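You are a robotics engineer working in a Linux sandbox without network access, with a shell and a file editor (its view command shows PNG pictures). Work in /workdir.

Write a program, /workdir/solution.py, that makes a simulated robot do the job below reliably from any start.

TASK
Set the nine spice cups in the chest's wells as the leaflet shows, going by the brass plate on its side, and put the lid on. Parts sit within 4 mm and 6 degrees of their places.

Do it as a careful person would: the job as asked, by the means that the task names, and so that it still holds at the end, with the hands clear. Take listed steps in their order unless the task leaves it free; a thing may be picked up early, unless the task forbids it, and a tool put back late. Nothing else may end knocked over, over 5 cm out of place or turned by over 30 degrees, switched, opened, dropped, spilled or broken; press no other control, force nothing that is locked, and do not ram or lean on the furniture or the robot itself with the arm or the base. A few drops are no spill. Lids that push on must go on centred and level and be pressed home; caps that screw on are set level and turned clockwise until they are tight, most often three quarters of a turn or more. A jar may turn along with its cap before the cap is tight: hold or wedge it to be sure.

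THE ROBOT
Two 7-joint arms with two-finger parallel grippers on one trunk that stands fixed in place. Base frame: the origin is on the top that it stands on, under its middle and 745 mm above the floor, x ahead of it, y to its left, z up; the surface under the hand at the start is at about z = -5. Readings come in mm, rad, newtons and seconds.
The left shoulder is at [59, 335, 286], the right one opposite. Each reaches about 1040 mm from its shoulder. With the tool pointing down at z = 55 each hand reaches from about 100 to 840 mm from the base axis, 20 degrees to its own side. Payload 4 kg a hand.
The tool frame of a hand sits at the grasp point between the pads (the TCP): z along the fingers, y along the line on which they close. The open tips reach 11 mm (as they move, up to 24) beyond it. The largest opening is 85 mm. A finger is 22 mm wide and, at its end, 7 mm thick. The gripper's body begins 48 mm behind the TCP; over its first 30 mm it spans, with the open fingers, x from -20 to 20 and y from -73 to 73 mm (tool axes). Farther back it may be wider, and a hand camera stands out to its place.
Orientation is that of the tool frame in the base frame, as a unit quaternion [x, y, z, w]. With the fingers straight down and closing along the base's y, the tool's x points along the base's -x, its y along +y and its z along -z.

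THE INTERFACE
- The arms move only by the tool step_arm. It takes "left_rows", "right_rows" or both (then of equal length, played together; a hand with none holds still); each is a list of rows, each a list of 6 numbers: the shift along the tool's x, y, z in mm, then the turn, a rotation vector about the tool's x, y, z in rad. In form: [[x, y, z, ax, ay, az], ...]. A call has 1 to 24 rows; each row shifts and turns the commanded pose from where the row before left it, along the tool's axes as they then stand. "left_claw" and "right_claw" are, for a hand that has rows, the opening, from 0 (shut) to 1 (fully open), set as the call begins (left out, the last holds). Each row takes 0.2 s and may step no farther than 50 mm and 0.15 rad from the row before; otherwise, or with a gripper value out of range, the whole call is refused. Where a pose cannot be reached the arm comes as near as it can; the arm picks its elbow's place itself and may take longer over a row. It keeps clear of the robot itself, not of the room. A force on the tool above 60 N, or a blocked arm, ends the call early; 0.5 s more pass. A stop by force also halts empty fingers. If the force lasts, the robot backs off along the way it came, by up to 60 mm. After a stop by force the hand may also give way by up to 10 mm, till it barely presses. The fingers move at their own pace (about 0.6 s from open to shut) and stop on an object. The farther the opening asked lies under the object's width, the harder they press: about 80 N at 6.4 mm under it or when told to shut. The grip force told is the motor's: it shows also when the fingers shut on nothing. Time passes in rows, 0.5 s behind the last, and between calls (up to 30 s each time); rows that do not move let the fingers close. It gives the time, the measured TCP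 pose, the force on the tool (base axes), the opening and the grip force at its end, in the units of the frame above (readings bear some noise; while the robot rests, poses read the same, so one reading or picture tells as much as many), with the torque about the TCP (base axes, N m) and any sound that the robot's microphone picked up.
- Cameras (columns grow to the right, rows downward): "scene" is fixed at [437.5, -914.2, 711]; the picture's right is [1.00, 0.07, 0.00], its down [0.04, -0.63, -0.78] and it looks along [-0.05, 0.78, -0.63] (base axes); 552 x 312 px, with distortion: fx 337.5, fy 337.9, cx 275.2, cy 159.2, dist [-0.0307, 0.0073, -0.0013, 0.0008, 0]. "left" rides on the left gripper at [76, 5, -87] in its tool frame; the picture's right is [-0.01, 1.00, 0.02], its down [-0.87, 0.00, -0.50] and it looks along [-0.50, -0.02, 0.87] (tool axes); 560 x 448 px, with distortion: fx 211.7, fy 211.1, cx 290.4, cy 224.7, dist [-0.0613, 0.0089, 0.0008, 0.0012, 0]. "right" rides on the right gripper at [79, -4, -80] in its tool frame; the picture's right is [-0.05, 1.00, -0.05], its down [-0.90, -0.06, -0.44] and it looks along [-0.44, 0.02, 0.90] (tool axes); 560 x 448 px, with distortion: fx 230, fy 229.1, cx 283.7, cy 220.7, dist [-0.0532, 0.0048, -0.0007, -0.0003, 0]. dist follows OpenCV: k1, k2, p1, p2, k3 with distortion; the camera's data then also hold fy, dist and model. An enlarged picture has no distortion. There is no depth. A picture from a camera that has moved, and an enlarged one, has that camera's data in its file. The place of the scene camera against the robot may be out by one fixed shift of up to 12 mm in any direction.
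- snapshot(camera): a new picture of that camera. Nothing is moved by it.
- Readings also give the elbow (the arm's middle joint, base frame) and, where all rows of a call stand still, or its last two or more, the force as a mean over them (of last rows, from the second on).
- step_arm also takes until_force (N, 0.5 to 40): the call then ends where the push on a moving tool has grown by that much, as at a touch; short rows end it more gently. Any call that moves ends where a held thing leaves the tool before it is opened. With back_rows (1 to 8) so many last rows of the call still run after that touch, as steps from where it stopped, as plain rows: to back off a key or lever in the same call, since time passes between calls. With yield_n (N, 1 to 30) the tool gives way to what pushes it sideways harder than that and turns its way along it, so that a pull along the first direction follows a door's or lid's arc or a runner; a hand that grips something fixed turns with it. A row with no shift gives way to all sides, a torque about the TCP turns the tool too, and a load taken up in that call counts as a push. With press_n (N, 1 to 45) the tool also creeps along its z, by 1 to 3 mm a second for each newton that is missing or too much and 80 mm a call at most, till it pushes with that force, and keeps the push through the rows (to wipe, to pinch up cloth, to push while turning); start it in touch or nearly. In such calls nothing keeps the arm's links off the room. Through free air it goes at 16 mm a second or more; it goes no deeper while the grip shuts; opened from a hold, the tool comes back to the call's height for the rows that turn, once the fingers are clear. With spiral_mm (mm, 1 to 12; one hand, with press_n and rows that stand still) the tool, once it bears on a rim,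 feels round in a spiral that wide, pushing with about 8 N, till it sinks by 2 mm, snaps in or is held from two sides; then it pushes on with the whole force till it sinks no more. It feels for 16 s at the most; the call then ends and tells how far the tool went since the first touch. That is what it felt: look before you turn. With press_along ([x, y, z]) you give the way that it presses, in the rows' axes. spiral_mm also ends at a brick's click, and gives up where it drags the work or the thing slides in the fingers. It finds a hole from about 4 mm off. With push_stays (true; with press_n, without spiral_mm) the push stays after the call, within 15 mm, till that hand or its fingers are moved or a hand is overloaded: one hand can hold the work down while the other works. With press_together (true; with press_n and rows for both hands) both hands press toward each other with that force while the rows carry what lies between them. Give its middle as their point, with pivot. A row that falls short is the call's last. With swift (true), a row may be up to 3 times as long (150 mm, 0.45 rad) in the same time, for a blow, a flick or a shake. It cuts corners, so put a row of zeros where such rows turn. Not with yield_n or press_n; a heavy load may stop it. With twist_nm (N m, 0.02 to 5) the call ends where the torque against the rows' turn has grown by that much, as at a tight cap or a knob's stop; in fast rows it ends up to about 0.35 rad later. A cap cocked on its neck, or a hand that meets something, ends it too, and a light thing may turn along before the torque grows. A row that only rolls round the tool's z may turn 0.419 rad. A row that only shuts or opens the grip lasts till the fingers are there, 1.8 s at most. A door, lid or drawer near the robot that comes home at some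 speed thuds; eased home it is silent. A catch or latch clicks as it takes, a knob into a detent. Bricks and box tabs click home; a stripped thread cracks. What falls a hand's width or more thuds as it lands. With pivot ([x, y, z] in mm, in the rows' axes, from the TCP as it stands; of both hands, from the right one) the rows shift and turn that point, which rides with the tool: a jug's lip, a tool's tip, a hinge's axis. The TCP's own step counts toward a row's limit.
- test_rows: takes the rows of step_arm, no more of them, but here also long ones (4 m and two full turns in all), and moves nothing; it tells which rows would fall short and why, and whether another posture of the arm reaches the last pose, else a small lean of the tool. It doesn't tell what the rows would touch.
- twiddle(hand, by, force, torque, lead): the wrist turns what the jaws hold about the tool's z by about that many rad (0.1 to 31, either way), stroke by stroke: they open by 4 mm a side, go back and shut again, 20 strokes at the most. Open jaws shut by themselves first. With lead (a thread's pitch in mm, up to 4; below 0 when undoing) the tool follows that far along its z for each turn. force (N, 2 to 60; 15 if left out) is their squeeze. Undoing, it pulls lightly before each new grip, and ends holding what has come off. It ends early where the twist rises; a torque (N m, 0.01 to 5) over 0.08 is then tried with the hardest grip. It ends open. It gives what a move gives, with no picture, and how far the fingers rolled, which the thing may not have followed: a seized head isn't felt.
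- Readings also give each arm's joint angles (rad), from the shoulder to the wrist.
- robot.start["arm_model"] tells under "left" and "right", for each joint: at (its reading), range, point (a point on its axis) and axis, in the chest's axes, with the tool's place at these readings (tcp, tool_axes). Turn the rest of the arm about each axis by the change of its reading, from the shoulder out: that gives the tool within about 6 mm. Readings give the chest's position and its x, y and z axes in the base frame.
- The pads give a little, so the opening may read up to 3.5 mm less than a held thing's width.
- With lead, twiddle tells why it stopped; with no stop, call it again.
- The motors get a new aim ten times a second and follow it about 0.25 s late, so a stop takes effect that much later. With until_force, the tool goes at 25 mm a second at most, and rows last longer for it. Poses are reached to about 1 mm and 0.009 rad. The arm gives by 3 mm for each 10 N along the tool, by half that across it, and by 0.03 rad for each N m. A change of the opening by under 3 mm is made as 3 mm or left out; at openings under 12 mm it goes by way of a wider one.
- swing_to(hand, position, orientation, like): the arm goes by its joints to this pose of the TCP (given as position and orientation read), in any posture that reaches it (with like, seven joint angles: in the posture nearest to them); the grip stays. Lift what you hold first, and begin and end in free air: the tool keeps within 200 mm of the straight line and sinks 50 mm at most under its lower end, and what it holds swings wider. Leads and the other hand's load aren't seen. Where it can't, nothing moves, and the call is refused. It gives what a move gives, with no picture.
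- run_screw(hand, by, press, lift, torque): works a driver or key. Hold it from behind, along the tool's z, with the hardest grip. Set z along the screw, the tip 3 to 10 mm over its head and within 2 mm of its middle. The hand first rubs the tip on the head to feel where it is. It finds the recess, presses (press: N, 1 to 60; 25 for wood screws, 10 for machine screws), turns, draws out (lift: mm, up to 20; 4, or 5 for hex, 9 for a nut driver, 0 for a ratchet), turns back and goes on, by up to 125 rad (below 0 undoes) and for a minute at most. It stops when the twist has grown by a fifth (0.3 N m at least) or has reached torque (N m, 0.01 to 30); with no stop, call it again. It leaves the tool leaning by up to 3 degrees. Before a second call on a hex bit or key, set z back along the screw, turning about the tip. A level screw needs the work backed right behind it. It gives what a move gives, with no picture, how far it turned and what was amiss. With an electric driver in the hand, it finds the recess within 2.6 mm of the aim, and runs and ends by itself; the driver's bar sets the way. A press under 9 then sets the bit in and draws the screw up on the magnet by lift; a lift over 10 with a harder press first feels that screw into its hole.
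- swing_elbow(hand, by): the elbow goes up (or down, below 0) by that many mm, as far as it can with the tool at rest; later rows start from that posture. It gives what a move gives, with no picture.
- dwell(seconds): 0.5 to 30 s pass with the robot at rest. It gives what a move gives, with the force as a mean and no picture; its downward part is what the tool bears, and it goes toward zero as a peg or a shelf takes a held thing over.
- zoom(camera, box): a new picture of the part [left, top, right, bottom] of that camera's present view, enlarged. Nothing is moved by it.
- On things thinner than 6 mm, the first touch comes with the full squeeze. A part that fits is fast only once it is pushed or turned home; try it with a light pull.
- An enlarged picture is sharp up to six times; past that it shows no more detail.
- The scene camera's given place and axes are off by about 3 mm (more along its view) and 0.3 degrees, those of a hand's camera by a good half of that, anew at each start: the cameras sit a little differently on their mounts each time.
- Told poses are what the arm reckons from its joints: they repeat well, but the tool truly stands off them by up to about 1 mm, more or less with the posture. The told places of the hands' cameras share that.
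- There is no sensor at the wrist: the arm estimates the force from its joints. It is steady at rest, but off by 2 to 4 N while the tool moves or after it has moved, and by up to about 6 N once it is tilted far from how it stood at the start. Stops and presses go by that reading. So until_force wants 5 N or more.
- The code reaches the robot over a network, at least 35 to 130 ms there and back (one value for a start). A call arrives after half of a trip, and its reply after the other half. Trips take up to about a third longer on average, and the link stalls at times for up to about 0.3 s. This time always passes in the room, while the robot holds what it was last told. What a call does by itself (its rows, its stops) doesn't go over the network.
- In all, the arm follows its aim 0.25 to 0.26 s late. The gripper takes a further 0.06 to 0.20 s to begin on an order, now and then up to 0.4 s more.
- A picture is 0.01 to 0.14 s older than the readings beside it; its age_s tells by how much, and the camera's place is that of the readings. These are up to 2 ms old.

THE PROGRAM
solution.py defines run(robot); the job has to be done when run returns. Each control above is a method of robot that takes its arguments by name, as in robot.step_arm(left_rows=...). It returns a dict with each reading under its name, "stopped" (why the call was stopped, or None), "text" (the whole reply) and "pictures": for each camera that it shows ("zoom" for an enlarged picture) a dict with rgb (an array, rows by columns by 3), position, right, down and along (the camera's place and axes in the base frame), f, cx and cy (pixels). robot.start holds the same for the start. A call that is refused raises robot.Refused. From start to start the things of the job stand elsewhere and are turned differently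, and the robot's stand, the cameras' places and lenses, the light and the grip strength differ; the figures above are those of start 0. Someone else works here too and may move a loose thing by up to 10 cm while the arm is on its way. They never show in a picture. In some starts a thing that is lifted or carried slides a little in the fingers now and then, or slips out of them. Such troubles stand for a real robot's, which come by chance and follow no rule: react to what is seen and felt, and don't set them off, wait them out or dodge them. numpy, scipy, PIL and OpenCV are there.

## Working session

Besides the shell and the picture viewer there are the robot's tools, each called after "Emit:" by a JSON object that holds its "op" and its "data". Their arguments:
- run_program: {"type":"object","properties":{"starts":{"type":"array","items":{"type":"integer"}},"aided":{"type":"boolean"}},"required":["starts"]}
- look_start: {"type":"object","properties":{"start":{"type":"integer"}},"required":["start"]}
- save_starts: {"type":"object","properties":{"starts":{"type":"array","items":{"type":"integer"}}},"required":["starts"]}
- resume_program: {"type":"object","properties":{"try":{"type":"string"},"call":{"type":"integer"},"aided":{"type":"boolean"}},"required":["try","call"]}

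Start 0 reads:
clock: 0.0
left_position: [424.4, 177.9, 299.1]
left_orientation: [0.0, 1.0, 0.0, 0.0]
left_wrist_force: [0.0, 0.0, 0.0]
left_moment: [0.0, 0.0, 0.0]
left_finger_gap: 85.3
left_finger_force: 0.0
left_joint angles: [-0.185, 0.309, -0.768, 1.611, 0.22, 1.311, 2.524]
left_elbow: [180.1, 359.9, 688.0]
right_position: [436.3, -144.3, 249.7]
right_orientation: [0.0, 1.0, 0.0, 0.0]
right_wrist_force: [0.0, 0.0, 0.0]
right_moment: [0.0, 0.0, 0.0]
right_finger_gap: 85.3
right_finger_force: 0.1
right_joint angles: [0.003, 0.391, -0.635, 1.648, 0.246, 1.185, 2.445]
right_elbow: [216.9, -335.8, 676.0]
chest position: [-0.1, 0.1, 285.7]
chest axes: [[1.0, -0.0004, 0.0], [0.0004, 1.0, 0.0], [0.0, 0.0, 1.0]]
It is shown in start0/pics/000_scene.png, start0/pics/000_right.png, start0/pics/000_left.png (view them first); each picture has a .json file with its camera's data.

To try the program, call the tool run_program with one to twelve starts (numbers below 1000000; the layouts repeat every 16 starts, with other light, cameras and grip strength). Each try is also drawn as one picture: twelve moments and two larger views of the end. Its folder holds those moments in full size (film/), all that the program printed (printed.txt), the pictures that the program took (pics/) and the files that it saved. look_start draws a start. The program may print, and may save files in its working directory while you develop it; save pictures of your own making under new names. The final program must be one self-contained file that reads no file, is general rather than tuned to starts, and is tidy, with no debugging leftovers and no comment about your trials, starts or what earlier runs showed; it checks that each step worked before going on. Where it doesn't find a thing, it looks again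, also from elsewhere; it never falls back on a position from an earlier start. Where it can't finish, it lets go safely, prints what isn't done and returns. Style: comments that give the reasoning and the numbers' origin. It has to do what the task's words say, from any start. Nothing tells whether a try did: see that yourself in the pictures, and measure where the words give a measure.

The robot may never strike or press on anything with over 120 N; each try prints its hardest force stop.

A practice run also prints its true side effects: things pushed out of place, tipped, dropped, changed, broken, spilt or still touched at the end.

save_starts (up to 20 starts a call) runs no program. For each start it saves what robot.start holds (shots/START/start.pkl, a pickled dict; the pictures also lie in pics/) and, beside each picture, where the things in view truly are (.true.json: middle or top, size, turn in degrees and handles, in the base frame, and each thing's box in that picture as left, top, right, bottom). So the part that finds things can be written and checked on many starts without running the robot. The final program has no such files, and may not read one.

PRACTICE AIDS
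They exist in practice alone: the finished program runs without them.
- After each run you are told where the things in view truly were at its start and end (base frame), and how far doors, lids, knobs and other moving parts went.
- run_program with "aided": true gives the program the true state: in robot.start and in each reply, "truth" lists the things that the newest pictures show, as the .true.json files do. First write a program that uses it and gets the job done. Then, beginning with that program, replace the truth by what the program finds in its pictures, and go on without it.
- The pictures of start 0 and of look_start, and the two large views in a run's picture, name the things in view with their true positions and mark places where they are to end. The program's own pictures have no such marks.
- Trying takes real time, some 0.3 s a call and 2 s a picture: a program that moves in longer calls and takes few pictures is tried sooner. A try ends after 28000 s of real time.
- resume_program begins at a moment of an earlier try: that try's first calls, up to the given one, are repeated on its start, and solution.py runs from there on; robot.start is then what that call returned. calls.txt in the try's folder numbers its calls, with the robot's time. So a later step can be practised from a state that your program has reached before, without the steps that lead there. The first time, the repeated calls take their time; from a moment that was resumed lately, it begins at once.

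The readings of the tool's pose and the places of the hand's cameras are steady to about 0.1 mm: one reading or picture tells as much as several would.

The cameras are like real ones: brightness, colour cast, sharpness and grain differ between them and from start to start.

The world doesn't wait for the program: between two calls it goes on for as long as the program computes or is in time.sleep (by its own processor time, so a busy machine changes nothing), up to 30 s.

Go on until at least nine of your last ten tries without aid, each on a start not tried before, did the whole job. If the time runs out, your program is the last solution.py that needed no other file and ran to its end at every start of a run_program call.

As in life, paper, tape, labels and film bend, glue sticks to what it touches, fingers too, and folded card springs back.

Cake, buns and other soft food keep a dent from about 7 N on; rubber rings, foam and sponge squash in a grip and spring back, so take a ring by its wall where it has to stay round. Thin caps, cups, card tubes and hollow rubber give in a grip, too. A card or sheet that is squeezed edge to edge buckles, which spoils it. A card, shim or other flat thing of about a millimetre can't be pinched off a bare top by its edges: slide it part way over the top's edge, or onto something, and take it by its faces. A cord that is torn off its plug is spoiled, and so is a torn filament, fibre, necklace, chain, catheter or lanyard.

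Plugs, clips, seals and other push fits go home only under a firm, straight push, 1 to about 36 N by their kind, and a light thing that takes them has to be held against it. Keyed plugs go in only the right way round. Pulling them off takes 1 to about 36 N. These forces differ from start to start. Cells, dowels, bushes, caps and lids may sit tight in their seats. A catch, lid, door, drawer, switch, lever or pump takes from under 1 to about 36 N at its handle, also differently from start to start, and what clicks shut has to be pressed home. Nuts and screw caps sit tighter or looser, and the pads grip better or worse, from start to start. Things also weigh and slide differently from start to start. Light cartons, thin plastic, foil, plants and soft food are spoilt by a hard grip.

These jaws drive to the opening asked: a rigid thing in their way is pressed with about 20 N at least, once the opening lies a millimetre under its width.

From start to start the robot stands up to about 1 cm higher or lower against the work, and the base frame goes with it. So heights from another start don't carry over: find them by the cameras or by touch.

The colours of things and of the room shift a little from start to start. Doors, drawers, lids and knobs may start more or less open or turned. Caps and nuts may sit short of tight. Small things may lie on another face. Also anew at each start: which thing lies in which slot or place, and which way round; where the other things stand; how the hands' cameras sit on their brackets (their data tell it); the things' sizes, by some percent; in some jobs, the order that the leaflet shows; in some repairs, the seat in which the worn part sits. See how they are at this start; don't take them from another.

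```bash
cd /workdir && ls -laR . | head -50 && cat start0/pics/*.json && nproc && free -g && python3 -c "import cv2,scipy,numpy;print(cv2.__version__,scipy.__version__,numpy.__version__)"
```

```text
.:
total 16
drwxr-xr-x  4 agent agent 4096 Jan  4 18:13 .
drwxr-xr-x 22 root  root  4096 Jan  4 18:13 ..
drwxr-xr-x  2 agent agent 4096 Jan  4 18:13 pics
drwxr-xr-x  3 agent agent 4096 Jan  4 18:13 start0

./pics:
total 8
drwxr-xr-x 2 agent agent 4096 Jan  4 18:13 .
drwxr-xr-x 4 agent agent 4096 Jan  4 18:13 ..

./start0:
total 12
drwxr-xr-x 3 agent agent 4096 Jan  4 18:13 .
drwxr-xr-x 4 agent agent 4096 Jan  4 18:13 ..
drwxr-xr-x 2 agent agent 4096 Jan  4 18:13 pics

./start0/pics:
total 996
drwxr-xr-x 2 agent agent   4096 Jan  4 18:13 .
drwxr-xr-x 3 agent agent   4096 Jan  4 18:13 ..
-rw-r--r-- 1 agent agent    271 Jan  1  1970 000_left.json
-rw-r--r-- 1 agent agent 376699 Jan  1  1970 000_left.png
-rw-r--r-- 1 agent agent    273 Jan  1  1970 000_right.json
-rw-r--r-- 1 agent agent 374782 Jan  1  1970 000_right.png
-rw-r--r-- 1 agent agent    274 Jan  1  1970 000_scene.json
-rw-r--r-- 1 agent agent 244236 Jan  1  1970 000_scene.png
{"position": [347.1, 183.8, 385.9], "right": [0.0123, 0.9997, -0.0191], "down": [0.8659, -0.001, 0.5001], "along": [0.5, -0.0227, -0.8657], "f": 211.7, "cx": 290.4, "cy": 224.7, "fy": 211.1, "dist": [-0.0613, 0.0089, 0.0008, 0.0012, 0], "model": "radial", "age_s": 0.047}{"position": [356.6, -147.9, 328.3], "right": [0.0455, 0.9978, 0.049], "down": [0.896, -0.0625, 0.4396], "along": [0.4416, 0.024, -0.8969], "f": 230.0, "cx": 283.7, "cy": 220.7, "fy": 229.1, "dist": [-0.0532, 0.0048, -0.0007, -0.0003, 0], "model": "radial", "age_s": 0.034}{"position": [437.5, -914.2, 711.0], "right": [0.9978, 0.0662, 0.0], "down": [0.0416, -0.6272, -0.7778], "along":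 [-0.0515, 0.7761, -0.6286], "f": 337.5, "cx": 275.2, "cy": 159.2, "fy": 337.9, "dist": [-0.0307, 0.0073, -0.0013, 0.0008, 0], "model": "radial", "age_s": 0.104}2
               total        used        free      shared  buff/cache   available
Mem:               3           0           3           0           0           3
Swap:              0           0           0
4.12.0 1.16.1 2.3.5
```

View /workdir/start0/pics/000_scene.png

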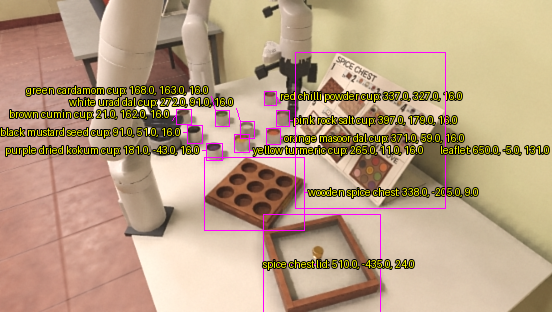

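View /workdir/start0/pics/000_right.png

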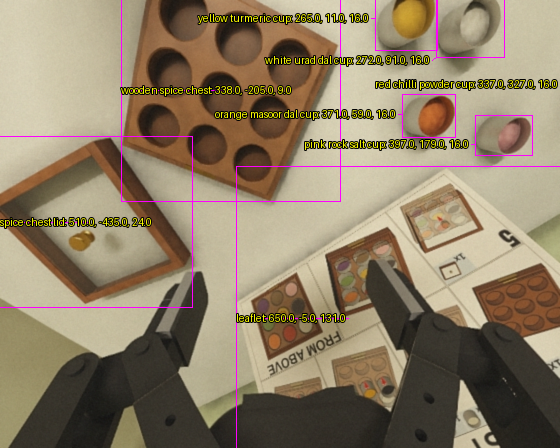

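View /workdir/start0/pics/000_left.png

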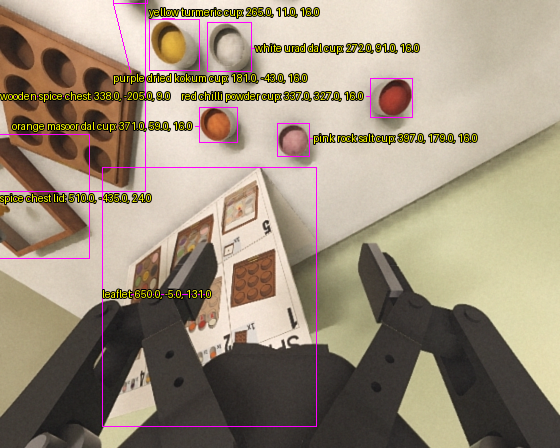

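Emit:
{"op": "save_starts", "data": {"starts": [0,1,2,3,4,5,6,7,8,9,10,11,12,13,14,15]}}

```text
shots/0: start.pkl, pics/000_scene.true.json, pics/000_right.true.json, pics/000_left.true.json
shots/1: start.pkl, pics/000_scene.true.json, pics/000_right.true.json, pics/000_left.true.json
shots/2: start.pkl, pics/000_scene.true.json, pics/000_right.true.json, pics/000_left.true.json
shots/3: start.pkl, pics/000_scene.true.json, pics/000_right.true.json, pics/000_left.true.json
shots/4: start.pkl, pics/000_scene.true.json, pics/000_right.true.json, pics/000_left.true.json
shots/5: start.pkl, pics/000_scene.true.json, pics/000_right.true.json, pics/000_left.true.json
shots/6: start.pkl, pics/000_scene.true.json, pics/000_right.true.json, pics/000_left.true.json
shots/7: start.pkl, pics/000_scene.true.json, pics/000_right.true.json, pics/000_left.true.json
shots/8: start.pkl, pics/000_scene.true.json, pics/000_right.true.json, pics/000_left.true.json
shots/9: start.pkl, pics/000_scene.true.json, pics/000_right.true.json, pics/000_left.true.json
shots/10: start.pkl, pics/000_scene.true.json, pics/000_right.true.json, pics/000_left.true.json
shots/11: start.pkl, pics/000_scene.true.json, pics/000_right.true.json, pics/000_left.true.json
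shots/12: start.pkl, pics/000_scene.true.json, pics/000_right.true.json, pics/000_left.true.json
shots/13: start.pkl, pics/000_scene.true.json, pics/000_right.true.json, pics/000_left.true.json
shots/14: start.pkl, pics/000_scene.true.json, pics/000_right.true.json, pics/000_left.true.json
shots/15: start.pkl, pics/000_scene.true.json, pics/000_right.true.json, pics/000_left.true.json
```

```bash
cd /workdir && ls shots/0/pics && cat shots/0/pics/000_scene.true.json && python3 -c "
import pickle
s=pickle.load(open('shots/0/start.pkl','rb'))
for k,v in s.items():
    if k=='pictures':
        for c,p in v.items(): print(c,{kk:(vv if kk!='rgb' else vv.shape) for kk,vv in p.items()})
    else: print(k,':',v)
"
```

```text
000_left.json
000_left.png
000_left.true.json
000_right.json
000_right.png
000_right.true.json
000_scene.json
000_scene.png
000_scene.true.json
{"time_s": 0.0, "things": [{"name": "wooden spice chest", "centre": [338.0, -205.0, 9.0], "size": [210.0, 211.0, 27.0], "yaw": 64.0, "tilt": 0, "foot_top_z": [-5.0, 22.0], "box": [204, 157, 304, 230]}, {"name": "yellow turmeric cup", "centre": [265.0, 11.0, 16.0], "size": [49.0, 49.0, 41.0], "yaw": -171.0, "tilt": 0, "foot_top_z": [-5.0, 36.0], "box": [234, 134, 249, 152]}, {"name": "red chilli powder cup", "centre": [337.0, 327.0, 16.0], "size": [49.0, 49.0, 41.0], "yaw": 91.0, "tilt": 0, "foot_top_z": [-5.0, 36.0], "box": [264, 91, 276, 105]}, {"name": "black mustard seed cup", "centre": [91.0, 51.0, 16.0], "size": [49.0, 49.0, 41.0], "yaw": -125.0, "tilt": 0, "foot_top_z": [-5.0, 36.0], "box": [187, 125, 202, 143]}, {"name": "brown cumin cup", "centre": [21.0, 162.0, 16.0], "size": [49.0, 49.0, 41.0], "yaw": -131.0, "tilt": 0, "foot_top_z": [-5.0, 36.0], "box": [176, 109, 191, 124]}, {"name": "white urad dal cup",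 "centre": [272.0, 91.0, 16.0], "size": [49.0, 49.0, 41.0], "yaw": 146.0, "tilt": 0, "foot_top_z": [-5.0, 36.0], "box": [240, 121, 254, 138]}, {"name": "green cardamom cup", "centre": [168.0, 163.0, 16.0], "size": [49.0, 49.0, 41.0], "yaw": 150.0, "tilt": 0, "foot_top_z": [-5.0, 36.0], "box": [215, 110, 229, 126]}, {"name": "orange masoor dal cup", "centre": [371.0, 59.0, 16.0], "size": [49.0, 49.0, 41.0], "yaw": 33.0, "tilt": 0, "foot_top_z": [-5.0, 36.0], "box": [266, 128, 280, 144]}, {"name": "pink rock salt cup", "centre": [397.0, 179.0, 16.0], "size": [49.0, 49.0, 41.0], "yaw": -69.0, "tilt": 0, "foot_top_z": [-5.0, 36.0], "box": [276, 110, 289, 126]}, {"name": "purple dried kokum cup", "centre": [181.0, -43.0, 16.0], "size": [49.0, 49.0, 41.0], "yaw": -113.0, "tilt": 0, "foot_top_z": [-5.0, 36.0], "box": [206, 143, 222, 160]}, {"name": "spice chest lid", "centre": [510.0, -435.0, 24.0], "size": [210.0, 210.0, 57.0], "yaw": -161.0, "tilt": 0, "foot_top_z": [-5.0, 53.0], "box": [263, 214, 380, 317]}, {"name": "leaflet", "centre": [650.0, -5.0, 131.0], "size": [431.0, 198.0, 272.0], "yaw": -56.0, "tilt": 0, "foot_top_z": [-5.0, 267.0], "box": [295, 52, 445, 208]}]}stopped : None
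text : clock: 0.0
left_position: [424.4, 177.9, 299.1]
left_orientation: [0.0, 1.0, 0.0, 0.0]
left_wrist_force: [0.0, 0.0, 0.0]
left_moment: [0.0, 0.0, 0.0]
left_finger_gap: 85.3
left_finger_force: 0.0
left_joint angles: [-0.185, 0.309, -0.768, 1.611, 0.22, 1.311, 2.524]
left_elbow: [180.1, 359.9, 688.0]
right_position: [436.3, -144.3, 249.7]
right_orientation: [0.0, 1.0, 0.0, 0.0]
right_wrist_force: [0.0, 0.0, 0.0]
right_moment: [0.0, 0.0, 0.0]
right_finger_gap: 85.3
right_finger_force: 0.1
right_joint angles: [0.003, 0.391, -0.635, 1.648, 0.246, 1.185, 2.445]
right_elbow: [216.9, -335.8, 676.0]
chest position: [-0.1, 0.1, 285.7]
chest axes: [[1.0, -0.0004, 0.0], [0.0004, 1.0, 0.0], [0.0, 0.0, 1.0]]
clock : 0.0
left_position : [424.4, 177.9, 299.1]
left_orientation : [0.0, 1.0, 0.0, 0.0]
left_wrist_force : [0.0, 0.0, 0.0]
left_moment : [0.0, 0.0, 0.0]
left_finger_gap : 85.3
left_finger_force : 0.0
left_joint angles : [-0.185, 0.309, -0.768, 1.611, 0.22, 1.311, 2.524]
left_elbow : [180.1, 359.9, 688.0]
right_position : [436.3, -144.3, 249.7]
right_orientation : [0.0, 1.0, 0.0, 0.0]
right_wrist_force : [0.0, 0.0, 0.0]
right_moment : [0.0, 0.0, 0.0]
right_finger_gap : 85.3
right_finger_force : 0.1
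right_joint angles : [0.003, 0.391, -0.635, 1.648, 0.246, 1.185, 2.445]
right_elbow : [216.9, -335.8, 676.0]
chest position : [-0.1, 0.1, 285.7]
chest axes : [[1.0, -0.0004, 0.0], [0.0004, 1.0, 0.0], [0.0, 0.0, 1.0]]
scene {'position': array([ 437.5, -914.2,  711. ]), 'right': array([0.9978, 0.0662, 0.    ]), 'down': array([ 0.0416, -0.6272, -0.7778]), 'along': array([-0.0515,  0.7761, -0.6286]), 'f': 337.5, 'cx': 275.2, 'cy': 159.2, 'fy': 337.9, 'dist': array([-0.0307,  0.0073, -0.0013,  0.0008,  0.    ]), 'model': 'radial', 'age_s': 0.104, 'rgb': (312, 552, 3)}
right {'position': array([ 356.6, -147.9,  328.3]), 'right': array([0.0455, 0.9978, 0.049 ]), 'down': array([ 0.896 , -0.0625,  0.4396]), 'along': array([ 0.4416,  0.024 , -0.8969]), 'f': 230.0, 'cx': 283.7, 'cy': 220.7, 'fy': 229.1, 'dist': array([-0.0532,  0.0048, -0.0007, -0.0003,  0.    ]), 'model': 'radial', 'age_s': 0.034, 'rgb': (448, 560, 3)}
left {'position': array([347.1, 183.8, 385.9]), 'right': array([ 0.0123,  0.9997, -0.0191]), 'down': array([ 0.8659, -0.001 ,  0.5001]), 'along': array([ 0.5   , -0.0227, -0.8657]), 'f': 211.7, 'cx': 290.4, 'cy': 224.7, 'fy': 211.1, 'dist': array([-0.0613,  0.0089,  0.0008,  0.0012,  0.    ]), 'model': 'radial', 'age_s': 0.047, 'rgb': (448, 560, 3)}
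arm_model : {'left': {'at': [-0.18431, 0.3084, -0.76847, 1.61129, 0.21974, 1.31144, 2.52392], 'range': [[-3.05433, 3.05433], [-2.19911, 2.19911], [-3.05433, 3.05433], [0.03491, 2.53073], [-3.05433, 3.05433], [-2.04204, 2.04204], [-3.05433, 3.05433]], 'point': [[60.0, 330.0, -128.3], [59.0, 335.3, 0.0], [120.6, 353.3, 200.5], [180.1, 359.7, 402.3], [341.1, 237.8, 350.2], [424.4, 178.4, 323.0], [424.3, 178.2, 155.5]], 'axis': [[0.0, 0.0, -1.0], [-0.1833, 0.983, 0.0], [0.2984, 0.0557, 0.9528], [0.5192, 0.8282, -0.211], [0.7881, -0.5595, -0.2566], [0.5788, 0.8155, -0.0003], [-0.0003, -0.0001, -1.0]], 'slides': [False, False, False, False, False, False, False], 'tcp': [424.3, 178.2, 13.5], 'tool_axes': [[-1.0, -0.0004, 0.0003], [-0.0004, 1.0, -0.0001], [-0.0003, -0.0001, -1.0]]}, 'right': {'at': [0.00314, 0.39078, -0.63495, 1.64794, 0.24627, 1.18438, 2.4459], 'range': [[-3.05433, 3.05433], [-2.19911, 2.19911], [-3.05433, 3.05433], [0.03491, 2.53073], [-3.05433, 3.05433], [-2.04204, 2.04204], [-3.05433, 3.05433]], 'point': [[60.0, -330.0, -128.3], [60.0, -335.4, 0.0], [140.2, -341.5, 194.6], [216.8, -336.1, 390.5], [361.5, -207.3, 313.4], [436.7, -144.3, 273.4], [436.5, -144.1, 106.0]], 'axis': [[0.0, 0.0, 1.0], [-0.0032, 1.0, 0.0], [-0.3809, -0.0012, -0.9246], [-0.5509, 0.8034, 0.2259], [-0.711, -0.5936, 0.377], [-0.6408, 0.7677, 0.0001], [0.0002, 0.0, 1.0]], 'slides': [False, False, False, False, False, False, False], 'tcp': [436.5, -144.1, -36.1], 'tool_axes': [[-1.0, 0.0001, 0.0002], [0.0001, 1.0, 0.0], [-0.0002, 0.0, -1.0]]}}
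```

```bash
cd /workdir && mkdir -p tmp && python3 -c "
import pickle,numpy as np,cv2
for g in range(2):
  ims=[]
  for i in range(8*g,8*g+8):
    s=pickle.load(open(f'shots/{i}/start.pkl','rb'))
    im=s['pictures']['scene']['rgb'][:,:,::-1].copy()
    print(i,im.shape,s['pictures']['scene']['position'],s['pictures']['scene']['along'],s['pictures']['scene']['f'],s['left_position'],s['right_position'])
    im=cv2.resize(im,(828,468),interpolation=cv2.INTER_CUBIC)
    cv2.putText(im,str(i),(5,25),0,1,(0,0,255),2)
    ims.append(im)
  cv2.imwrite(f'tmp/sc{g}.png',np.vstack([np.hstack(ims[j:j+2]) for j in range(0,8,2)]))
"
```

```text
0 (312, 552, 3) [ 437.5 -914.2  711. ] [-0.0515  0.7761 -0.6286] 337.5 [424.4, 177.9, 299.1] [436.3, -144.3, 249.7]
1 (312, 552, 3) [-645.7 1345.5 1197.5] [ 0.5347 -0.5705 -0.6234] 416.1 [166.9, 662.0, 352.0] [375.4, 10.2, 297.0]
2 (312, 552, 3) [  92.5 -951.5  795.3] [ 0.1119  0.644  -0.7568] 353.1 [375.3, -19.4, 265.2] [442.1, -574.1, 243.1]
3 (312, 552, 3) [190.5 806.  928.1] [ 0.1312 -0.523  -0.8422] 429.8 [464.9, 590.8, 305.0] [372.0, 56.5, 282.8]
4 (312, 552, 3) [-89.  321.9 922.5] [ 0.379  -0.315  -0.8701] 303.4 [441.3, 130.0, 255.0] [486.7, -241.9, 273.2]
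5 (312, 552, 3) [ 91.1 602.2 881.9] [ 0.2386 -0.4641 -0.853 ] 394.4 [454.8, 419.4, 267.8] [375.7, -14.1, 288.2]
6 (312, 552, 3) [-128.4  334.9  934.9] [ 0.4509 -0.3019 -0.84  ] 367.0 [452.0, 302.4, 259.3] [446.4, -112.2, 323.0]
7 (312, 552, 3) [-163.1  409.6  885. ] [ 0.5022 -0.3773 -0.7781] 426.0 [451.5, 302.7, 307.2] [535.5, -92.8, 251.9]
8 (312, 552, 3) [-64.7 367.5 833.5] [ 0.3543 -0.5129 -0.7819] 273.7 [375.8, 5.7, 258.5] [380.7, -511.2, 330.6]
9 (312, 552, 3) [ -59.8 1060.   648. ] [ 0.3552 -0.7482 -0.5604] 408.5 [469.7, 494.5, 336.5] [374.4, 39.4, 240.7]
10 (312, 552, 3) [-657.7  908.8 1343.2] [ 0.543  -0.4844 -0.686 ] 433.0 [473.2, 267.0, 323.4] [448.0, -104.0, 272.0]
11 (312, 552, 3) [-152.8 -220.3  909.8] [ 0.4339  0.442  -0.7851] 331.5 [478.1, 495.7, 342.4] [375.4, 29.5, 315.7]
12 (312, 552, 3) [ 42.1 841.1 403.2] [ 0.2425 -0.9079 -0.3421] 409.1 [404.8, 217.5, 334.2] [429.8, -163.3, 322.4]
13 (312, 552, 3) [ 165.6 1408.9 1001.6] [ 0.1434 -0.8165 -0.5592] 437.3 [426.1, 337.2, 263.9] [373.5, -44.4, 326.9]
14 (312, 552, 3) [-221.9  226.6  940.5] [ 0.4468 -0.2693 -0.8531] 288.1 [445.9, 111.9, 263.6] [516.5, -325.5, 301.5]
15 (312, 552, 3) [-347.5  348.   769.8] [ 0.6067 -0.4827 -0.6316] 424.4 [376.3, -4.5, 243.7] [462.3, -619.9, 241.0]
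```

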